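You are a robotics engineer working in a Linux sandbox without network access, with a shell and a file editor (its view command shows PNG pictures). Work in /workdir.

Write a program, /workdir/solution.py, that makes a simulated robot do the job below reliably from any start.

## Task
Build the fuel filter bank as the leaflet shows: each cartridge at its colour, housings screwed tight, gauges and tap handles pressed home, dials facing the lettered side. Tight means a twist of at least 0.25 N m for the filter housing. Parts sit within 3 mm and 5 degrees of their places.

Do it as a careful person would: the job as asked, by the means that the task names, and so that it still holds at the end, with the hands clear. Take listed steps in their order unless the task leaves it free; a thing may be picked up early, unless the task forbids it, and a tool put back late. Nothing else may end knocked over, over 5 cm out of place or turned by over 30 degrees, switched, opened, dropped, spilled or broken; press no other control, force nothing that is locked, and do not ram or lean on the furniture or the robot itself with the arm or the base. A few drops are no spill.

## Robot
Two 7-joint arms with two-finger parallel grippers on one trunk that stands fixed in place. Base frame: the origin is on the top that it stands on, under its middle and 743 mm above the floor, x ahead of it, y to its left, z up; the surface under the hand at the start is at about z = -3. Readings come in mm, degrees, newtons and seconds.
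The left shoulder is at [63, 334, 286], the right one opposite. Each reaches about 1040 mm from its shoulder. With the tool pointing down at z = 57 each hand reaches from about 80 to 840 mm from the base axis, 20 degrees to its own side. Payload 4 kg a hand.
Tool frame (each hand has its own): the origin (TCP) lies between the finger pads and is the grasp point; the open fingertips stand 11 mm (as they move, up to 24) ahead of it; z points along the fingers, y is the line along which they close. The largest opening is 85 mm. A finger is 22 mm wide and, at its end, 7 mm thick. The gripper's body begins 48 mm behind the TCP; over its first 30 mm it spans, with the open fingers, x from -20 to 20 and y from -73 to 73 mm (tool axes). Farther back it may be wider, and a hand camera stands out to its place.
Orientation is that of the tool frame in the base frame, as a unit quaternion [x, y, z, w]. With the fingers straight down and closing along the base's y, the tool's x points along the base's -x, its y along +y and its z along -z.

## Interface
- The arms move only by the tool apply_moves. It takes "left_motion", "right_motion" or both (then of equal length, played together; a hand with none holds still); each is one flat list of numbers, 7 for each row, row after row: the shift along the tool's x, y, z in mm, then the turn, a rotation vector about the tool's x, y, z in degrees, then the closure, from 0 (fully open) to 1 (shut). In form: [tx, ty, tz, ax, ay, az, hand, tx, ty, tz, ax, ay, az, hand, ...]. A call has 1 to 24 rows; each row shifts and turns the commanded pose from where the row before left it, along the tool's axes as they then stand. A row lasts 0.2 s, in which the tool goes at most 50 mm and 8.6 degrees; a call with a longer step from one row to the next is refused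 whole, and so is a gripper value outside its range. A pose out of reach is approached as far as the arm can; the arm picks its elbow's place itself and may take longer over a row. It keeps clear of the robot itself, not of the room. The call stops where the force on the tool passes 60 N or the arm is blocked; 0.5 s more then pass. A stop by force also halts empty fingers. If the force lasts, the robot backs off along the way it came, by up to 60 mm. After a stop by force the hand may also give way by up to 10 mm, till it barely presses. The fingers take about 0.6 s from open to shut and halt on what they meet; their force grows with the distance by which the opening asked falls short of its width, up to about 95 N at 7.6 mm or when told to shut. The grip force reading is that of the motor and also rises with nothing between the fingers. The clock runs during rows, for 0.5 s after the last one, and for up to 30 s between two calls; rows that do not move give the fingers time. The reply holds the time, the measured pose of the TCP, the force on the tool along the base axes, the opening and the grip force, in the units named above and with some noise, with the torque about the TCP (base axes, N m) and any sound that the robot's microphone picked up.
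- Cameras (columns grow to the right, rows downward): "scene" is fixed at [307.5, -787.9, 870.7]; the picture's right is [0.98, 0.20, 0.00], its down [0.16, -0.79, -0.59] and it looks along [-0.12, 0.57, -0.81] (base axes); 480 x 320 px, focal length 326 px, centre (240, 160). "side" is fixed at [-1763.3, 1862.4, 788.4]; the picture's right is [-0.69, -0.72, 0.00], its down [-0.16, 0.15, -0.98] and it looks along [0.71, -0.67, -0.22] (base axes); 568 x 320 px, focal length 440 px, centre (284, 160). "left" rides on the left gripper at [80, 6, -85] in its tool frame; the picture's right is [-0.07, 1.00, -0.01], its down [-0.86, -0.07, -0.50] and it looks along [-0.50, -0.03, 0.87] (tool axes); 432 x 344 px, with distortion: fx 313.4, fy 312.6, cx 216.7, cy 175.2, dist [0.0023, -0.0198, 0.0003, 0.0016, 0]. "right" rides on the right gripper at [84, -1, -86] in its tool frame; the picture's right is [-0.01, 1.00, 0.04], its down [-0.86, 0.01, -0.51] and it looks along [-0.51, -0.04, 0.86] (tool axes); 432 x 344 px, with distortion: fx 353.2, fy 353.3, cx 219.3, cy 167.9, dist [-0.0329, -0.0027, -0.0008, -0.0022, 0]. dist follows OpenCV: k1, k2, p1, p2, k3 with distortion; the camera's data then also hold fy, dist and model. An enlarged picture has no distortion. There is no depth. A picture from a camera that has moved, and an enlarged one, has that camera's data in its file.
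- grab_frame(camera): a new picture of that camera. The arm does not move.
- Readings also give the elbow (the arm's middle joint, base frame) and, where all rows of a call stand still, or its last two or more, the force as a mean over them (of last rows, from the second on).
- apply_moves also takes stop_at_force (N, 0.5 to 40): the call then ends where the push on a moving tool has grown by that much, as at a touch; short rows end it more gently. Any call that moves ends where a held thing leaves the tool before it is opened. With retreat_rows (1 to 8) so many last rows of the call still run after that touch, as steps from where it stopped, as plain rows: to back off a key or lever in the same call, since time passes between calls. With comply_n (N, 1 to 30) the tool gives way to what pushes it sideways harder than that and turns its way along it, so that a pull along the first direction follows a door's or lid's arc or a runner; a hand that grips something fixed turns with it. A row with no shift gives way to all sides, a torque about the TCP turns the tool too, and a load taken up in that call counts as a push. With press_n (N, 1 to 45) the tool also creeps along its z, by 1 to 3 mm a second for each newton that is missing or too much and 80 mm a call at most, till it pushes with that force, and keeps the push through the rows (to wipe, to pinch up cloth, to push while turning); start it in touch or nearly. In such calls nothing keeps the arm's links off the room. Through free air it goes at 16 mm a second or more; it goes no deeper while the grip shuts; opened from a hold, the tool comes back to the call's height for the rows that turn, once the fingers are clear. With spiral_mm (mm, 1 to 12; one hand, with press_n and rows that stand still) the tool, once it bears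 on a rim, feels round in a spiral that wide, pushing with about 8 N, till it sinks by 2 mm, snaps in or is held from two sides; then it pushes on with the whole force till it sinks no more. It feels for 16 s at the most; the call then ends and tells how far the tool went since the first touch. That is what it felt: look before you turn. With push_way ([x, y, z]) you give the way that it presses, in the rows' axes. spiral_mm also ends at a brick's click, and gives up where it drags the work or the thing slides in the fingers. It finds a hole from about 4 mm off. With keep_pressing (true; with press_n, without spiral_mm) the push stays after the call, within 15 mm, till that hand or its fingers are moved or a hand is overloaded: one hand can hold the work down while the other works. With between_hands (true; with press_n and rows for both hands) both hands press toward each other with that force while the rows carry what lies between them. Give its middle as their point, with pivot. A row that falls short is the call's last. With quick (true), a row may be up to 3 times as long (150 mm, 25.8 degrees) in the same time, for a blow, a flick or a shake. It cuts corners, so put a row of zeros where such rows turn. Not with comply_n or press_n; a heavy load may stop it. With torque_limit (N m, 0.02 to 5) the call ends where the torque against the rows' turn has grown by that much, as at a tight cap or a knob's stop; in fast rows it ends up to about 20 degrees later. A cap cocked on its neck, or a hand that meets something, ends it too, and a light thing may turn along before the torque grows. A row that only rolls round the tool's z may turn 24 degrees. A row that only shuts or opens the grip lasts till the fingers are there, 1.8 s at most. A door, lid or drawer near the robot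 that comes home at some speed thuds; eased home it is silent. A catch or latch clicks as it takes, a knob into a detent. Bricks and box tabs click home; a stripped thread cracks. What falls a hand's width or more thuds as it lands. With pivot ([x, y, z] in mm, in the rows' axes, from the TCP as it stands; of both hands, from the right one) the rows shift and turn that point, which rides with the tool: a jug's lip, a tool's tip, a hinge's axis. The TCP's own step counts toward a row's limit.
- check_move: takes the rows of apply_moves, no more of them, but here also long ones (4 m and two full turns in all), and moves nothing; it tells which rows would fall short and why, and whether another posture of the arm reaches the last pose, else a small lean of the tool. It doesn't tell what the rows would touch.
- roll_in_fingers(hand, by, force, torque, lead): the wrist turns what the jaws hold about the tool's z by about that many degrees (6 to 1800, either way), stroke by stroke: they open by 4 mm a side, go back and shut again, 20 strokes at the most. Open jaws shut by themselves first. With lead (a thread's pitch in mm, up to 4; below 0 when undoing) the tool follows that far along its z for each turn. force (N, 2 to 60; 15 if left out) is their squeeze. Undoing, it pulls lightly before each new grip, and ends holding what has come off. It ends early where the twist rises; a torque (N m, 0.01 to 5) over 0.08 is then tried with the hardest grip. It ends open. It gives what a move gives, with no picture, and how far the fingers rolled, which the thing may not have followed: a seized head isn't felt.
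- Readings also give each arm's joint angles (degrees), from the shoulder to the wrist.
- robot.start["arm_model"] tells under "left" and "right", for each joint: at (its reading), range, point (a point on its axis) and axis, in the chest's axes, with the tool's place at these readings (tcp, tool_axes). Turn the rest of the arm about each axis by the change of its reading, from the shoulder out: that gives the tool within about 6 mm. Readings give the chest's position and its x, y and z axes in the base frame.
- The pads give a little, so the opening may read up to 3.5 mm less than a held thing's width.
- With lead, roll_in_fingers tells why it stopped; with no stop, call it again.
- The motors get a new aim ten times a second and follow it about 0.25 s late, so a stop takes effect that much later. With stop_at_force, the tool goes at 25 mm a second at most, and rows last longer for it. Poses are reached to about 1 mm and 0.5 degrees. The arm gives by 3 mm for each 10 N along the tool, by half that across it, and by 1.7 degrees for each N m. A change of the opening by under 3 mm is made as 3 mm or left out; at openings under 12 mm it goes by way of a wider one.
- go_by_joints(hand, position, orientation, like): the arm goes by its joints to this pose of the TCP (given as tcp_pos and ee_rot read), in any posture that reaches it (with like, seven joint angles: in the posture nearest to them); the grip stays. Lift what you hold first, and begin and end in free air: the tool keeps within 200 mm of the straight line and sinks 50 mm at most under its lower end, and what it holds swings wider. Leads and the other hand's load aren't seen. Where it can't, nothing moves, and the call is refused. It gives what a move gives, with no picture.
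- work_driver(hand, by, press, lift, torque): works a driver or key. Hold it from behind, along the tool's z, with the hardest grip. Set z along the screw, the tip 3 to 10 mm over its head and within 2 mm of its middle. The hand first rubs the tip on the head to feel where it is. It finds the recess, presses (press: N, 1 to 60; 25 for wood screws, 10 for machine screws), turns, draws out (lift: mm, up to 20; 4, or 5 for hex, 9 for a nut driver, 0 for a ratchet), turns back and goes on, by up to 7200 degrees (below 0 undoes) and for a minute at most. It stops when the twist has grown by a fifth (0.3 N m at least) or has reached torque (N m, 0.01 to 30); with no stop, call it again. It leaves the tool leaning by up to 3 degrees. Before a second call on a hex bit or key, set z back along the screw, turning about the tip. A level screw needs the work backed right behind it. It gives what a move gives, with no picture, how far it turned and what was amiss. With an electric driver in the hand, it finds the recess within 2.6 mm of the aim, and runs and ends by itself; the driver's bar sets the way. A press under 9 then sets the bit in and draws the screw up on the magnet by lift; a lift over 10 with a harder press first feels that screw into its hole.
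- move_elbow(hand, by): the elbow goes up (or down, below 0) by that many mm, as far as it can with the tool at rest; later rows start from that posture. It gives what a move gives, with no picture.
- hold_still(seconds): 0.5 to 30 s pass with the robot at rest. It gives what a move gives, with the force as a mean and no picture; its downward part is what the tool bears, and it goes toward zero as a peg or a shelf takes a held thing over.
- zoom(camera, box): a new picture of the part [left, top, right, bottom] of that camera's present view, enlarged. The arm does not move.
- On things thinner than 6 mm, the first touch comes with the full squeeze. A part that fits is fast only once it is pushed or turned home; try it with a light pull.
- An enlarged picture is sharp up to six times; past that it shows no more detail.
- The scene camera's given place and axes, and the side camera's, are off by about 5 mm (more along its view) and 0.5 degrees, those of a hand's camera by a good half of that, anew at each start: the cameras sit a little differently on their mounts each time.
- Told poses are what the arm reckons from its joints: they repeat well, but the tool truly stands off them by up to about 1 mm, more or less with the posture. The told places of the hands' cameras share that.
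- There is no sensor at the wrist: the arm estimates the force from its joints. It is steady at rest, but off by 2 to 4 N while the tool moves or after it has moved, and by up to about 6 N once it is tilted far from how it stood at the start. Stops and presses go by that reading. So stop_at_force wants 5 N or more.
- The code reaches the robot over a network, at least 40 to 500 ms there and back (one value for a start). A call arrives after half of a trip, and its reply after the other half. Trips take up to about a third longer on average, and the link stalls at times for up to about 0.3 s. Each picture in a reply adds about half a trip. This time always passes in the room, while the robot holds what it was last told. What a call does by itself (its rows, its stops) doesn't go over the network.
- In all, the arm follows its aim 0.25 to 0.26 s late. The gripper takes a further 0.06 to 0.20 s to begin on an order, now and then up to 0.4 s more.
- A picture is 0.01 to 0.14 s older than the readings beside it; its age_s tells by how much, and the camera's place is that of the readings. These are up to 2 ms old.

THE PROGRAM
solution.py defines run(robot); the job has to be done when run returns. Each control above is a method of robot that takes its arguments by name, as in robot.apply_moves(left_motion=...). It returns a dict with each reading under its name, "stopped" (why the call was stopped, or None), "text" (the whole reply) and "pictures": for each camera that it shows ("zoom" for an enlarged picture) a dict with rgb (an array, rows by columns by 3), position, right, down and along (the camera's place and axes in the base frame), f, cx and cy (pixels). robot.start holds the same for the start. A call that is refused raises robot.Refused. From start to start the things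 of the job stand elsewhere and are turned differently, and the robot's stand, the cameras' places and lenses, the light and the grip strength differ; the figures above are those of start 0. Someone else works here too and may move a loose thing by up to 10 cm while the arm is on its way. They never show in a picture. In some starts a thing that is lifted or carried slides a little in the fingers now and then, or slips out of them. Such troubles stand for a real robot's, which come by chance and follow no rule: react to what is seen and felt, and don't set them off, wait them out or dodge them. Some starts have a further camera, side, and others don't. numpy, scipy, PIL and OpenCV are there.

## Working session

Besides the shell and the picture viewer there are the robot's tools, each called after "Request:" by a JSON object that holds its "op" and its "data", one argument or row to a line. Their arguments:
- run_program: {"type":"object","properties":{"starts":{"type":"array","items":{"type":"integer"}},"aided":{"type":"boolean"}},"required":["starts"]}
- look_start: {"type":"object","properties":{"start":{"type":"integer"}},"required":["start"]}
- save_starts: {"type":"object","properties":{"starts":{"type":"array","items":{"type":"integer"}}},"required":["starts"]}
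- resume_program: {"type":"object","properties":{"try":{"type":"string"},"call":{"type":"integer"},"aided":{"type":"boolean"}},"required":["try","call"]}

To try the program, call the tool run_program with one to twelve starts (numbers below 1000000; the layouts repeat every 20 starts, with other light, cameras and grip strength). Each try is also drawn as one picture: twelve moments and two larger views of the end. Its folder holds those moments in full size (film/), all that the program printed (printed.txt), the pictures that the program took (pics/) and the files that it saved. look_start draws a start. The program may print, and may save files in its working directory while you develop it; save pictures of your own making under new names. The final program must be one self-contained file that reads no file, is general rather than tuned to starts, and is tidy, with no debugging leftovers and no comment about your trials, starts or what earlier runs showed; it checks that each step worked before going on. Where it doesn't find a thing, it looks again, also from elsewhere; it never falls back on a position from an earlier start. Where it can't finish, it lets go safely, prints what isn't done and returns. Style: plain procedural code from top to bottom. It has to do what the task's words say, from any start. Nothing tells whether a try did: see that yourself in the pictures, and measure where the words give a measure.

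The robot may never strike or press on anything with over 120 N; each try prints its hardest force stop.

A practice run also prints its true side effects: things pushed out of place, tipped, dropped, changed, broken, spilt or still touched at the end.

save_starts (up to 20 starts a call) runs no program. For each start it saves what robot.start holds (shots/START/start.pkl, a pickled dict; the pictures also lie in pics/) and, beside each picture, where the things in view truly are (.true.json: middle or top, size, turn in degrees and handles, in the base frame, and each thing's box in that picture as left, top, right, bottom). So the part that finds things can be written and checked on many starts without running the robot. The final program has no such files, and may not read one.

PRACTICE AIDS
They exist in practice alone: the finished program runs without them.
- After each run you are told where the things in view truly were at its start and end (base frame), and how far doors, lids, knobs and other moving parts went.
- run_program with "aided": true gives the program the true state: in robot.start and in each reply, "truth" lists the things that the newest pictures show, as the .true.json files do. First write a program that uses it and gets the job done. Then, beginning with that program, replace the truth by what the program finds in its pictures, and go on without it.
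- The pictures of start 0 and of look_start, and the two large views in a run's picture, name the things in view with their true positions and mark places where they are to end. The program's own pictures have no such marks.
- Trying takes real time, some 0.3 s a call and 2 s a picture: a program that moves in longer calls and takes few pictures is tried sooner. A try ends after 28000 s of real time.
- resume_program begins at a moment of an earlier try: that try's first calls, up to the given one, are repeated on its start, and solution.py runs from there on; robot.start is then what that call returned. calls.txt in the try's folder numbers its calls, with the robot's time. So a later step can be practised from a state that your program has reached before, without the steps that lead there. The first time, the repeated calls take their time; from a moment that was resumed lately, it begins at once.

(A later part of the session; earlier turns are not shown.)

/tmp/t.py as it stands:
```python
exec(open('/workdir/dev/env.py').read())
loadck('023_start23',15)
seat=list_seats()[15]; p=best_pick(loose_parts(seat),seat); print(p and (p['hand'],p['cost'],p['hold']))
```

```bash
cd /workdir && ls && wc -l src/*.py && cat dev/mk.sh && cat dev/t_bank.py
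```

```text
dev
pics
runs
shots
solution.py
src
start0
v
   151 src/p0_geom.py
   136 src/p1_shapes.py
   131 src/p2_fit.py
   402 src/p3_move.py
   131 src/p4a_scan.py
   252 src/p4b_find.py
   201 src/p4c_survey.py
   219 src/p5_plan.py
   416 src/p6_hand.py
   118 src/p7_job.py
  2157 total
#!/bin/bash
# mk.sh exp.py [fake]: builds solution.py from src + dev add-ons + experiment
cd /workdir
if [ "$2" = fake ]; then mkdir -p /tmp/f; (echo FAKE=1; cat src/p*.py dev/dbg.py dev/log.py dev/fake.py dev/seed0.py $1; echo 'run(Fake(0))') > /tmp/f/t.py; cd /tmp/f; python3 t.py
else cat src/p*.py dev/dbg.py dev/log.py dev/seed0.py $1 > solution.py; fi
# random bank poses: feasibility of fitting, pushing and screwing
exec(open('/workdir/dev/env.py').read())
rng=np.random.default_rng(int(os.environ.get('S',0)))
loadck('026_start39',0); first=True
for _ in range(int(sys.argv[1])):
    if not first:
        W['scale']=rng.uniform(0.97,1.16); W['bench']=rng.uniform(-12,2)
        W['bank']=shift(rng.uniform(240,305),rng.choice([-1,1])*rng.uniform(float(sys.argv[2]),380),W['bench']+33.6*W['scale'])@turn(z=rng.uniform(-98,-82))
    first=False
    W['shapes']={k:scaled(s,W['scale']) for k,s in SHAPES.items()}; m=W['bank'][1,3]
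    W.update(fixtures=placed(scaled(BANK,W['scale']),W['bank'])+placed(LEAFLET,shift(W['bank'][0,3]+205,m,W['bench'])@turn(z=-90))+surroundings(m-820,m+820),tray=[],parts=[])
    bad=[]
    for i,seat in enumerate(list_seats()):
        k=seat['kind']; part={'kind':k,'colour':seat['colour'],'seat':seat,'pose':seat['pose'],'done':True}; W['parts'].append(part)
        ok=lambda holds: any(seat_plan(h,part,hold) for hold in holds for h in HANDS)
        if not ok([h for h in top_holds(k,6 if k=='ring' else 16) if h['spin'] in (0,180) and (abs(h['tilt'])<=12 or k=='ring')]): bad.append(f'fit{i}{k}')
        if not ok(pushing_holds(k,PUSH_OPENING.get(k,0)*W['scale'])): bad.append(f'push{i}{k}')
        if k=='housing' and not ok(top_holds(k,12)[:1]): bad.append(f'screw{i}')
    if bad or _==0: print(np.round(W['bank'][:3,3]),round(heading(W['bank'][:3,0])),round(W['scale'],2),bad,flush=True)
```

```bash
cd /workdir && cat src/p0_geom.py src/p1_shapes.py src/p3_move.py
```

```text
"""Builds the fuel filter bank: seal rings, core tubes, cartridges, end plugs, housings, tap handles, gauges.

Lengths are in mm, angles in degrees, poses are 4 x 4 matrices in the base frame.
"""
import contextlib
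import functools
import itertools

import cv2
import numpy as np
from scipy.spatial.transform import Rotation

HANDS = ("left", "right")
OTHER = {"left": "right", "right": "left"}
UP = np.array([0.0, 0.0, 1.0])

# What is known about the robot and the bench; run() fills it.
W = {}


# ---------------------------------------------------------------- poses

def shift(x=0.0, y=0.0, z=0.0):
    pose = np.eye(4)
    pose[:3, 3] = x, y, z
    return pose


def turn(x=0.0, y=0.0, z=0.0):
    """The pose that turns by a rotation vector."""
    pose = np.eye(4)
    pose[:3, :3] = cv2.Rodrigues(np.radians([float(x), float(y), float(z)]))[0]
    return pose


def magnify(scale):
    return np.diag([scale, scale, scale, 1.0])


def turn_of(pose):
    """The rotation vector of a pose."""
    return np.degrees(Rotation.from_matrix(pose[:3, :3]).as_rotvec())


def inv(pose):
    return np.linalg.inv(pose)


def apply(pose, points):
    return np.asarray(points, float) @ pose[:3, :3].T + pose[:3, 3]


def norm(vectors):
    return np.linalg.norm(vectors, axis=-1)


def unit(vectors):
    return vectors / np.maximum(norm(vectors), 1e-9)[..., None]


def heading(vector):
    return np.degrees(np.arctan2(vector[1], vector[0]))


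def frame(origin, z, x):
    """The pose at origin with this z axis and its x axis as near to x as can be."""
    z = unit(np.asarray(z, float))
    y = unit(np.cross(z, x))
    pose = shift(*origin)
    pose[:3, :3] = np.column_stack([np.cross(y, z), y, z])
    return pose


def six(values):
    return shift(*values[:3]) @ turn(*values[3:6])


def nudge(pose, values, about):
    """The pose, shifted and turned about a point by six values in the outer frame's axes."""
    return shift(*about) @ six(values) @ shift(*-np.asarray(about)) @ pose


def apart(a, b):
    """By how many mm or degrees two poses differ, whichever is more."""
    return max(norm(a[:3, 3] - b[:3, 3]), norm(turn_of(inv(a) @ b)))


def blend(a, b, share):
    pose = a @ turn(*turn_of(inv(a) @ b) * share)
    pose[:3, 3] += (b[:3, 3] - a[:3, 3]) * share
    return pose


# ---------------------------------------------------------------- solids
# A shape is a list of convex solids. Each has corners, which give its outline in a picture,
# and a box or cylinder round them, which serves for distances and for what it hides.

def block(centre, half, pose=np.eye(4)):
    corners = np.array(list(itertools.product((-1, 1), repeat=3))) * half
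    return {"pose": pose @ shift(*centre), "half": np.array(half, float), "round": False, "corners": corners}


def lathe(profile, pose=np.eye(4)):
    """A turned solid from (z, radius) pairs; a single pair makes a flat rim."""
    z, r = np.array(profile, float).T
    middle = (z.min() + z.max()) / 2
    a = np.radians(np.arange(0, 360, 7.5))
    corners = np.vstack([np.column_stack([q * np.cos(a), q * np.sin(a), 0 * a + h - middle]) for h, q in zip(z, r)])
    return {"pose": pose @ shift(z=middle), "half": np.array([r.max(), r.max(), z.max() - middle]),
            "round": True, "corners": corners}


def rod(radius, low, high, pose=np.eye(4)):
    return lathe([(low, radius), (high, radius)], pose)


def placed(shape, pose):
    return [dict(solid, pose=pose @ solid["pose"]) for solid in shape]


def scaled(shape, scale):
    return [dict(solid, pose=shift(*solid["pose"][:3, 3] * (scale - 1)) @ solid["pose"],
                 half=solid["half"] * scale, corners=solid["corners"] * scale) for solid in shape]


def corners_of(shape):
    return np.vstack([apply(solid["pose"], solid["corners"]) for solid in shape])


def distance(solid, points):
    """Signed distance of points from a solid."""
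    local = (points - solid["pose"][:3, 3]) @ solid["pose"][:3, :3]
    over = np.abs(local) - solid["half"]
    if solid["round"]:
        over = np.stack([norm(local[..., :2]) - solid["half"][0], over[..., 2]], -1)
    return norm(np.maximum(over, 0)) + np.minimum(over.max(-1), 0)


def hides(solid, points, eye, margin=0.0):
    """Whether the solid stands between each point and the eye."""
    start = (points - solid["pose"][:3, 3]) @ solid["pose"][:3, :3]
    way = (eye - points) @ solid["pose"][:3, :3] + 1e-9
    half = solid["half"] + margin
    low, high = np.sort([(-half - start) / way, (half - start) / way], axis=0)
    if solid["round"]:
        a, b = (way[:, :2] ** 2).sum(1), (way[:, :2] * start[:, :2]).sum(1)
        root = np.sqrt(np.maximum(b * b - a * ((start[:, :2] ** 2).sum(1) - half[0] ** 2), 0))
        low[:, 0], high[:, 0] = (-b - root) / a, (-b + root) / a
    return np.minimum(high.min(1), 1) > np.maximum(low.max(1), 0.002)


# ---------------------------------------------------------------- the things of the job, at scale 1
# A part's frame has its origin under its foot and z up, as it sits on the bank. The bank's frame lies in the
# middle of its top face, with x from IN to OUT and y away from the lettered side.

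def rounded_bar(centre, half, radius):
    bar = block(centre, half)
    ways = unit(np.array([w for w in itertools.product((0, 1, 2), repeat=3) if max(w) == 2], float))
    bar["corners"] = np.vstack([(bar["half"] - radius + radius * ways) * side for side in np.sign(bar["corners"])])
    return bar


SHAPES = {
    "ring": [rod(24.5, 0, 3.6), lathe([(3.6, 19.85)])],
    "tube": [lathe([(0, 7.9), (0.8, 8.5), (64.7, 8.5), (65.5, 7.9)]), lathe([(65.5, 6.05)]), lathe([(0, 6.05)])],
    "cartridge": [rod(16.35, 0, 65.5), lathe([(65.5, 8.9)]), lathe([(0, 8.9)])],
    "plug": [lathe([(0, 4.4), (2, 5.8), (11.2, 5.8)]), rod(15.3, 11.2, 14.9),
             lathe([(14.9, 7), (24.3, 7), (25.3, 6)])],
    "housing": [rod(24, 0, 16.2), rod(23.3, 16.2, 78.5), rod(24, 78.5, 91),
                lathe([(91, 23.3), (94.5, 23.3), (97.4, 22.1), (98.6, 19.2)])],
    "handle": [block((0, 0, 6.65), (7.5, 7.5, 6.65)), rounded_bar((0, 0, 19.1), (21.25, 7.25, 6), 3.45)],
    "gauge": [lathe([(0, 3.35), (2.05, 4.6), (13.7, 4.6)]), rod(7.9, 13.7, 23.3),
              lathe([(-9.1, 18.3), (-8.7, 19.45), (8.1, 19.45), (8.7, 18.85)], shift(z=41.7) @ turn(x=90))],
}

STATIONS = [shift(76.35 * i) for i in (-1, 0, 1)]
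TAPS = [shift(133.2 * i, -24.2) for i in (-1, 1)]
SOCKETS = [shift(133.2 * i, 24.2) for i in (-1, 1)]
BANK_HEIGHT, BOSS_HEIGHT, TAP_HEIGHT, SOCKET_HEIGHT = 33.6, 14.1, 10.3, 14.9

BANK_PLATES = [block((0, 0, -31.5), (163.4, 54, 2.1)), block((0, 0, -0.5), (152.3, 43.5, 0.5))]
FITTINGS = (BANK_PLATES[:1]
            + [lathe([(BOSS_HEIGHT, 5.65), (31.6, 5.65), (33, 3.95)], at) for at in STATIONS]
            + [rod(9.75, 0, SOCKET_HEIGHT, at) for at in SOCKETS]
            + [rod(9.9, 0, TAP_HEIGHT, at) for at in TAPS]
            + [block((0, 0, 16.55), (2.9, 2.9, 6.25), at) for at in TAPS])
BANK_EDGES = (FITTINGS + BANK_PLATES[1:]
              + [lathe([rim], at) for at in STATIONS for rim in ((BOSS_HEIGHT, 17.95), (33, 3.95))])
BANK = ([block((0, 0, -15), (152.3, 43.5, 15))] + FITTINGS + [rod(7, -176, 176, shift(z=-15) @ turn(y=90))]
        + [rod(19.2, 0, BOSS_HEIGHT, at) for at in STATIONS])

# The tray's frame lies in the middle of its top, with the ring rails toward -y.
TRAY_HEIGHT, RAIL_HEIGHT = 8.8, 7.9
TRAY = ([block((0, 0, -TRAY_HEIGHT / 2), (106.5, 116, TRAY_HEIGHT / 2))]
        + [rod(9.7, 0, 14.6, shift(70.7 * i, -26.2)) for i in (-1, 0, 1)]
        + [rod(9.5, 0, 16.6, shift(37.8 * i, 32.2)) for i in (-1, 1)]
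        + [rod(5.7, 0, 17, shift(70.7 * i, 93.7)) for i in (-1, 0, 1)]
        + [block((70.7 * i + 11.5 * j, -85.7, RAIL_HEIGHT / 2), (2.6, 29.6, RAIL_HEIGHT / 2))
           for i in (-1, 0, 1) for j in (-1, 1)])

# The leaflet's frame lies on the bench under the middle of its lower edge, and it leans back toward +y.
LEAFLET = [block((0, 141, -1), (195, 141, 1), turn(x=60)), block((0, 141, -1), (225, 141, 1), turn(x=60)),
           block((0, 110, 50), (225, 50, 50))]

# The robot's fixed parts: the foot, bracket and pole of its head, and the columns of the arms.
SHOULDERS = {"left": np.array([60.0, 330.0, 286.0]), "right": np.array([60.0, -330.0, 286.0])}
STAND = ([rod(57, -10, 90), block((-10, 0, 105), (100, 37, 27)),
          rod(27, 0, 1100, frame((3, 0, 105), (-0.22, -0.02, 1), (1, 0, 0)))]
         + [rod(57, -10, 335, shift(*at[:2])) for at in SHOULDERS.values()]
         + [block((*at[:2], -4), (54, 54, 8)) for at in SHOULDERS.values()])


# ---------------------------------------------------------------- the hand, in the tool's frame

FULL_OPENING = 85.2


def tip_reach(opening):
    """How far the fingertips stand ahead of the TCP: the fingers swing forward as they shut."""
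    return np.sqrt(57.15 ** 2 - (opening / 2 - 5.5) ** 2) - 32.5


def hand_shape(opening):
    tip, gap = tip_reach(opening), opening / 2
    shape = [rod(38, -310, -100), block((0, 0, -75), (20, 42, 27)), block((-45, 0, -102), (12, 18, 19)),
             block((65, 0, -112), (32, 8, 16)), block((86, 0, -97), (18, 20, 19)), block((55, 0, -155), (26, 47, 14))]
    for side in (-1, 1):
        shape += [block((0, side * (gap + 3.4), tip - 20), (11, 3.4, 18)),
                  block((0, side * (gap + 3.4), tip - 2), (8.5, 3.4, 2)),
                  block((0, side * (gap + 10), tip - 23), (8, 3.4, 16.5)),
                  block((0, side * (gap + 16), tip - 50), (19.5, 16, 12)),
                  block((0, side * (gap / 5 + 45), tip - 82), (14, 20, 22))]
    return shape


def pad_edges():
    """The outlines of the fully open pads, and the seams between their rubber and metal."""
    a = np.radians(np.arange(0, 91, 15))
    face = [(side * x, z) for side in (-1, 1)
            for x, z in [(10.9, -25.7), *zip(6.3 + 4.6 * np.cos(a), 6.4 + 4.6 * np.sin(a))]]
    edges = []
    for side in (-1, 1):
        for corners in ([(x, side * y, z) for x, z in face for y in (42.6, 49.26)],
                        [(10.9, side * 44.18, z) for z in (-24.7, 7)]):
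            edges.append(dict(block((0, 0, 0), (0, 0, 0)), corners=np.array(corners)))
    return edges


def skin(shape):
    """Points spread over the surface of a shape."""
    points = []
    for solid in shape:
        half = solid["half"]
        grid = np.array(list(itertools.product(
            *[np.linspace(-1, 1, 2 + int(2 * h / np.clip(half.min() + 4, 8, 20))) for h in half])))
        grid = grid[np.abs(grid).max(1) == 1]
        if solid["round"]:
            grid[:, :2] = unit(grid[:, :2]) * np.abs(grid[:, :2]).max(1)[:, None]
        points.append(apply(solid["pose"], grid * half))
    return np.vstack(points)


@functools.cache
def hand_skin(opening):
    return skin(hand_shape(opening))


def clearance(points, solids, limit):
    """The least distance between the points and the solids, counted up to limit."""
    if not solids:
        return limit
    poses, halves = np.array([s["pose"] for s in solids]), np.array([s["half"] for s in solids])
    extents = (np.abs(poses[:, :3, :3]) * halves[:, None]).sum(2)
    apart = np.maximum(points.min(0) - poses[:, :3, 3], poses[:, :3, 3] - points.max(0)) - extents
    return min([limit] + [distance(solids[i], points).min() for i in np.flatnonzero(apart.max(1) < limit)])


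def shape_of(part, pose=None):
    return placed(W["shapes"][part["kind"]], part["pose"] if pose is None else pose)


def obstacles(but=None):
    """All that stands on the bench, except one part and what the hands hold."""
    parts = [p for p in W["parts"] if p is not but and all(p is not held for held in W["held"].values())]
    return STAND + W["fixtures"] + W["tray"] + [solid for part in parts for solid in shape_of(part)]


# ---------------------------------------------------------------- the arms' geometry

UPPER_ARM, FOREARM, WRIST_TO_TCP, LINK_RADIUS = 420.8, 314.3, 309.6, 50.0
JOINT_MARGINS = np.array([8, 6, 8, 2.5, 8, 5, 6])

# Joints 2 to 6 of an arm that is drawn in.
TUCKED, UPRIGHT = (-20.0, 0, 105, 0, 90), (0.0, 0, 92, 0, 88)


def forward(hand, angles):
    """The tool's pose, and a point and the direction of each joint's axis."""
    model = W["robot"].start["arm_model"][hand]
    pose, points, axes = shift(*W["robot"].start["chest position"]), [], []
    for point, axis, angle in zip(np.array(model["point"]), np.array(model["axis"]), angles - np.array(model["at"])):
        points.append(apply(pose, point))
        axes.append(pose[:3, :3] @ axis)
        step = turn(*axis * angle)
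        step[:3, 3] = point - step[:3, :3] @ point
        pose = pose @ step
    return pose @ frame(model["tcp"], model["tool_axes"][2], model["tool_axes"][0]), np.array(points), np.array(axes)


def within_limits(hand, angles, share=1.0):
    low, high = np.array(W["robot"].start["arm_model"][hand]["range"]).T
    return bool(np.all((angles > low + share * JOINT_MARGINS) & (angles < high - share * JOINT_MARGINS)))


def reach_from(hand, angles, pose):
    """The joint angles that the arm comes to when it goes from these to the pose, or None."""
    for _ in range(25):
        now, points, axes = forward(hand, angles)
        miss = np.r_[pose[:3, 3] - now[:3, 3], 300 * np.radians(turn_of(pose @ inv(now)))]
        if norm(miss) < 0.3:
            return angles if within_limits(hand, angles) else None
        slope = np.vstack([np.cross(axes, now[:3, 3] - points).T, 300 * axes.T])
        change = np.degrees(slope.T @ np.linalg.solve(slope @ slope.T + 25 * np.eye(6), miss))
        angles = angles + change * min(1, 12 / np.abs(change).max())
    return None


def rough_postures(hand, pose):
    """Joint angles that about reach the pose with the elbow up, the easiest first."""
    span = pose[:3, 3] - WRIST_TO_TCP * pose[:3, 2] - SHOULDERS[hand]
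    if not 240 < norm(span) < UPPER_ARM + FOREARM - 12:
        return []
    side = 1 if hand == "left" else -1
    out = (UPPER_ARM ** 2 - FOREARM ** 2 + span @ span) / (2 * norm(span))
    found = []
    for swivel, lean, flip in itertools.product(range(-60, 61, 12), (1, -1), (1, -1)):
        elbow = apply(frame((0, 0, 0), span, UP) @ turn(z=swivel), (np.sqrt(UPPER_ARM ** 2 - out ** 2), 0, out))
        angles, axes = [], np.eye(4)
        for link, sign in ((unit(elbow), lean), (unit(span - elbow), 1), (pose[:3, 2], flip)):
            local = link @ axes[:3, :3]
            angles += [heading(sign * local), sign * np.degrees(np.arccos(np.clip(local[2], -1, 1)))]
            axes = axes @ turn(z=angles[-2]) @ turn(y=angles[-1])
        angles = np.array(angles + [heading(-pose[:3, 0] @ axes[:3, :3])]) * (-side, 1, side, 1, side, 1, side)
        if within_limits(hand, angles, 0.0):
            cramped = max(0, 25 - abs(angles[5])) + 12 * (flip < 0) + max(0, abs(angles[6]) - 150)
            found.append((abs(swivel) + 0.3 * (abs(angles[2]) + abs(angles[4])) + 2 * cramped, angles))
    return [angles for _, angles in sorted(found, key=lambda item: item[0])]


def link_points(hand, angles):
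    """Points along the middle of the upper arm and the forearm."""
    points = forward(hand, angles)[1]
    return np.vstack([np.linspace(points[1], points[3], 9)[3:], np.linspace(points[3], points[5], 7)[1:]])


def link(a, b):
    return rod(LINK_RADIUS, -45, norm(b - a) + 45, frame(a, b - a, (0.6, 0.8, 0.01)))


def arm_shape(hand, angles):
    """The upper arm, the forearm, the hand and what it holds."""
    pose, points, _ = forward(hand, angles)
    links = [link(points[1], points[3]), link(points[3], points[5])]
    return links + placed(hand_shape(opening(hand)) + load_shape(hand), pose)


def load_shape(hand):
    part = W["held"][hand]
    return shape_of(part, part["in_hand"]) if part else []


def arm_clearance(hand, angles, tool_points, solids, limit):
    """How far the arm, with these points riding on its tool, stays from the solids and the bench."""
    points = apply(forward(hand, angles)[0], tool_points)
    return min(clearance(points, solids, limit), points[:, 2].min() - W["bench"],
               clearance(link_points(hand, angles), solids, limit + LINK_RADIUS) - LINK_RADIUS)


def folds_onto_itself(hand, angles, gap=12):
    pose, points, _ = forward(hand, angles)
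    return clearance(apply(pose, hand_skin(60)), [link(points[1], points[3])], gap) < gap


def posture_for(hand, poses, solids=()):
    """Joint angles for the first pose from which straight moves reach all the others, or None."""
    solids = STAND + W["fixtures"] + list(solids)
    for angles in rough_postures(hand, poses[0])[:6]:
        chain = []
        for pose in poses:
            angles = reach_from(hand, angles, pose)
            if angles is None or clearance(link_points(hand, angles), solids, 99) < LINK_RADIUS + 25:
                break
            if folds_onto_itself(hand, angles, 20):
                break
            chain.append(angles)
        else:
            return chain[0]
    return None


# ---------------------------------------------------------------- moving

STILL = np.zeros(6)


class Setback(Exception):
    """A step did not work out."""


class Refusal(Setback):
    """The robot would not do a call."""


def require(condition, trouble):
    if not condition:
        raise Setback(trouble)


def call(control, **arguments):
    try:
        reply = getattr(W["robot"], control)(**arguments)
    except W["robot"].Refused as refusal:
        raise Refusal(str(refusal)) from None
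    W["now"] = {**W["now"], **reply}
    W["snapped"] = W["snapped"] or "snap" in reply["text"]
    return reply


def tool(hand):
    pose = shift(*W["now"][hand + "_tcp_pos"])
    pose[:3, :3] = Rotation.from_quat(W["now"][hand + "_ee_rot"]).as_matrix()
    return pose


def joints(hand):
    return np.array(W["now"][hand + "_joint angles"], float)


def opening(hand):
    return W["now"][hand + "_gripper_width"]


def is_holding(hand):
    """Whether something keeps the fingers wider than they were told to be."""
    return opening(hand) > FULL_OPENING * (1 - W["closure"][hand]) + 0.7


def play(hand, steps, **options):
    """Plays rows of shift and turn with the grip as it was last set."""
    rows = [float(value) for step in steps for value in (*step, W["closure"][hand])]
    return call("apply_moves", **{hand + "_motion": rows}, **options)


def set_opening(hand, width):
    closure = float(np.clip(1 - width / FULL_OPENING, 0, 1))
    if abs(closure - W["closure"][hand]) > 0.01:
        W["closure"][hand] = closure
        play(hand, [STILL])


def glide(hand, pose, pace=30.0, **options):
    """Moves the tool in a straight line, by at most pace mm a row. Tells why it was stopped, if it was."""
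    start = W["aim"][hand]
    count = int(max(norm(pose[:3, 3] - start[:3, 3]) / pace, norm(turn_of(inv(start) @ pose)) / 7)) + 1
    way = [blend(start, pose, share) for share in np.linspace(0, 1, count + 1)]
    steps = [np.r_[(inv(a) @ b)[:3, 3], turn_of(inv(a) @ b)] for a, b in zip(way, way[1:])]
    for first in range(0, count, 24):
        stopped = play(hand, steps[first:first + 24], **options)["stopped"]
        if stopped:
            break
    W["aim"][hand] = tool(hand) if stopped else pose
    return stopped


def glide_freely(hand, pose, pace=30.0, within=2.0):
    """Moves the tool through free air, and makes up for what it falls short."""
    for _ in range(3):
        stopped = glide(hand, pose, pace)
        require(not stopped, f"the {hand} arm was stopped ({stopped})")
        if within < 2:
            pause()
        miss = inv(pose) @ tool(hand)
        if max(norm(miss[:3, 3]), norm(turn_of(miss))) < within:
            return
        require(norm(W["now"][hand + "_ft_force"]) < 14, f"the {hand} hand touches something")
        W["aim"][hand] = blend(pose, tool(hand), 1 if norm(miss[:3, 3]) > 2 else 0.7)
    require(norm(miss[:3, 3]) < 3, f"the {hand} hand did not get there")


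def settle(hand, pose):
    glide_freely(hand, pose, 15, within=0.6)


def feel_to(hand, pose, pace=5.0):
    """Moves the tool slowly, till it is there or touches something. Tells whether it touched."""
    return bool(glide(hand, pose, pace, stop_at_force=8))


def sunk(hand, depth):
    """The arm's aim, set so far below the height at which the tool stands."""
    return shift(z=tool(hand)[2, 3] - depth - W["aim"][hand][2, 3]) @ W["aim"][hand]


def press(hand, newtons, **options):
    """Pushes straight down. The arm's aim then lies below the tool by as much as the arm gives."""
    if newtons > 35:
        press(hand, newtons - 20)
    reply = play(hand, [STILL] * 6, press_n=newtons, push_way=(-tool(hand)[2, :3]).tolist(), **options)
    W["aim"][hand] = tool(hand) if reply["stopped"] else sunk(hand, 0.4 * newtons)


def roll(hand, **arguments):
    """Turns what is between the fingers about the tool's axis. Tells why it stopped, if it did."""
    stopped = call("roll_in_fingers", hand=hand, **arguments)["stopped"]
    W["aim"][hand], W["closure"][hand] = tool(hand), 1 - opening(hand) / FULL_OPENING
    return stopped


def joint_steps(start, goal):
    return np.linspace(start, goal, 2 + int(np.abs(goal - start) @ (11, 11, 8, 9, 6, 6, 2) / 22))


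def find_route(hand, goal, other_at=None):
    """Joint angles to pass through, so that the arm gets to the goal clear of everything; or None."""
    start = joints(hand)
    solids = obstacles() + arm_shape(OTHER[hand], joints(OTHER[hand]) if other_at is None else other_at)
    points = np.vstack([hand_skin(round(opening(hand)))] + [skin([solid]) for solid in load_shape(hand)])
    gaps = [arm_clearance(hand, end, points, solids, 32) for end in (start, goal)]
    if gaps[1] < 1:
        return None
    room = min(gaps) - 0.2 * abs(min(gaps)) - 0.5
    sides = []
    for end in (start, goal):
        pose = forward(hand, end)[0]
        near = [reach_from(hand, end, away) for away in (pose @ shift(z=-90), shift(z=130) @ pose)]
        tucked = np.r_[np.clip(end[0] - end[2], -160, 160), TUCKED, end[6]]
        sides.append([angles for angles in near if angles is not None] + [tucked])
    stops = [start] + sides[0] + sides[1][::-1] + [goal]

    @functools.cache
    def is_free(a, b, gap):
        return all(arm_clearance(hand, angles, points, solids, 32) > gap and not folds_onto_itself(hand, angles)
                   for angles in joint_steps(stops[a], stops[b])[1:-1])

    routes = [(0, *between, len(stops) - 1) for count in range(len(stops) - 1)
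              for between in itertools.combinations(range(1, len(stops) - 1), count)]
    routes.sort(key=lambda route: sum(norm(stops[a] - stops[b]) + 15 for a, b in zip(route, route[1:])))
    for gap, route in itertools.product((room, min(room, 12)), routes):
        if all(is_free(a, b, gap) for a, b in zip(route, route[1:])):
            return [stops[i] for i in route[1:]]
    return None


def go_leg(hand, goal, halvings=3):
    """Goes to these joint angles. A leg that the robot declines is halved, and a short one is made by rows."""
    pose = forward(hand, goal)[0]
    try:
        stopped = call("go_by_joints", hand=hand, position=pose[:3, 3].tolist(), like=goal.tolist(),
                       orientation=Rotation.from_matrix(pose[:3, :3]).as_quat().tolist())["stopped"]
        W["aim"][hand] = tool(hand) if stopped else pose
    except Refusal:
        if halvings:
            go_leg(hand, (joints(hand) + goal) / 2, halvings - 1)
            return go_leg(hand, goal, halvings - 1)
        stopped = glide(hand, pose)
        if apart(tool(hand), pose) > 5:
            raise
    require(not stopped, f"the {hand} arm was stopped ({stopped})")


def swing(hand, goal):
    """Goes straight in joint space, in legs that are short enough to keep the tool near a straight line."""
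    way = np.array([forward(hand, angles)[0][:3, 3] for angles in np.linspace(joints(hand), goal, 9)])
    bulge = max(norm(way - np.linspace(way[0], way[-1], 9)).max(), 4 * (way[[0, -1], 2].min() - way[:, 2].min()))
    for angles in np.linspace(joints(hand), goal, 2 + int(np.sqrt(bulge / 120)))[1:]:
        go_leg(hand, angles)


def follow(hand, route):
    """Takes the arm along a route. Tells whether there was one and the robot agreed to it."""
    try:
        for angles in route or ():
            swing(hand, angles)
    except Refusal:
        return False
    return bool(route)


def parkings(hand, firsts=(-50, -90, -10, -130, 30)):
    return [np.r_[first, bends, joints(hand)[6]] for bends in (TUCKED, UPRIGHT) for first in firsts]


def make_room(hand, postures, wanted=80):
    """Tucks the other arm away if it is nearer than wanted to any of these postures of this one."""
    other = OTHER[hand]
    solids = [solid for angles in postures for solid in arm_shape(hand, angles)]

    def gap(angles):
        return arm_clearance(other, angles, hand_skin(round(opening(other))), solids, wanted)

    if not W["held"][other] and gap(joints(other)) < wanted:
        for goal in sorted(parkings(other), key=gap, reverse=True):
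            if gap(goal) < gap(joints(other)) + 5 or follow(other, find_route(other, goal)):
                return


def travel(hand, goal, then=()):
    """Takes the arm to these joint angles, with room for the straight moves that follow. Tells whether it could."""
    ahead = [goal] + [angles for pose in then if (angles := reach_from(hand, goal, pose)) is not None]
    make_room(hand, ahead + list(np.linspace(joints(hand), goal, 6)[1:-1]))
    other, route = OTHER[hand], find_route(hand, goal)
    for parked in () if route or W["held"][other] else parkings(other):
        if find_route(hand, goal, parked) and follow(other, find_route(other, parked)):
            return follow(hand, find_route(hand, goal, parked))
    return follow(hand, route)


# ---------------------------------------------------------------- looking

def tool_in_camera(hand):
    return inv(W["lens_error"][hand]) @ np.mean(W["mounts"][hand], axis=0)


def look(hand, points=None, margin=8.0):
    """A view from a hand's camera: all it sees, or enlarged round some points."""
    if points is None:
        picture = call("grab_frame", camera=hand)["pictures"][hand]
    else:
        lens = W["robot"].start["pictures"][hand]
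        size = np.array(np.shape(lens["rgb"])[1::-1])
        local = apply(tool_in_camera(hand) @ inv(tool(hand)), points)
        uv = pixels({"centre": np.array([lens["cx"], lens["cy"]]), "f": lens["f"]}, local)
        half = np.ptp(uv, axis=0) / 2 + margin * lens["f"] / max(local[:, 2].min(), 50)
        half = size * np.clip((half / size).max(), 1 / 12, 1 / 2)
        middle = np.clip((uv.min(0) + uv.max(0)) / 2, half, size - half)
        box = [int(round(edge)) for edge in (*(middle - half), *(middle + half))]
        picture = call("zoom", camera=hand, box=box)["pictures"]["zoom"]
    view = make_view(hand, picture)
    W["mounts"][hand].append(inv(view["told"]) @ tool(hand))
    view["fingers"] = hand_shape(opening(hand))[6:]
    view["arms"] = arm_shape(hand, joints(hand))[:1] + arm_shape(OTHER[hand], joints(OTHER[hand]))[:18]
    return view


def screens_in(view, solids=()):
    """The robot's own parts and some further solids, in the frame of the view's camera."""
    eye = inv(eye_of(view))
    screens = placed(view["fingers"], tool_in_camera(view["hand"]))
    for solid in placed(view["arms"] + list(solids), eye):
        centre, radius = solid["pose"][:3, 3], norm(solid["half"])
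        if centre[2] < 2 * radius or in_picture(view, pixels(view, centre), -1.5 * radius * view["f"] / centre[2]):
            screens.append(solid)
    return screens


def pause():
    call("hold_still", seconds=0.5)


def aim_camera(hand, target, away, leans=(0, 15, 30), spins=range(0, 360, 30), bearings=range(0, 360, 45)):
    """Points a hand's camera at the target from about so far away. Tells whether it could."""
    options = []
    for lean in leans:
        for bearing, spin in itertools.product(bearings if lean else (0,), spins):
            line = (turn(z=bearing) @ turn(y=lean))[:3, 2]
            pose = frame(target + away * line, -line, turn(z=spin)[:3, 0]) @ tool_in_camera(hand)
            options.append((2 * abs(lean - leans[0]) + slant(pose) + 0.3 * norm(turn_of(inv(tool(hand)) @ pose)), pose))
    busy = arm_shape(OTHER[hand], joints(OTHER[hand])) if W["held"][OTHER[hand]] else []
    solids = obstacles() + busy
    for _, pose in sorted(options, key=lambda option: option[0]):
        eye = (pose @ inv(tool_in_camera(hand)))[:3, 3]
        if slant(pose) > 62 or clearance(apply(pose, hand_skin(85)), solids, 30) < 30:
            continue
        angles = posture_for(hand, [pose], busy)
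        if angles is None or any(hides(s, target[None], eye, 15)[0] for s in STAND + arm_shape(hand, angles)[:1]):
            continue
        if not travel(hand, angles):
            break
        set_opening(hand, FULL_OPENING)
        pause()
        return True
    return False


def slant(pose):
    """How far the tool is from pointing straight down."""
    return np.degrees(np.arccos(np.clip(-pose[2, 2], -1, 1)))
```

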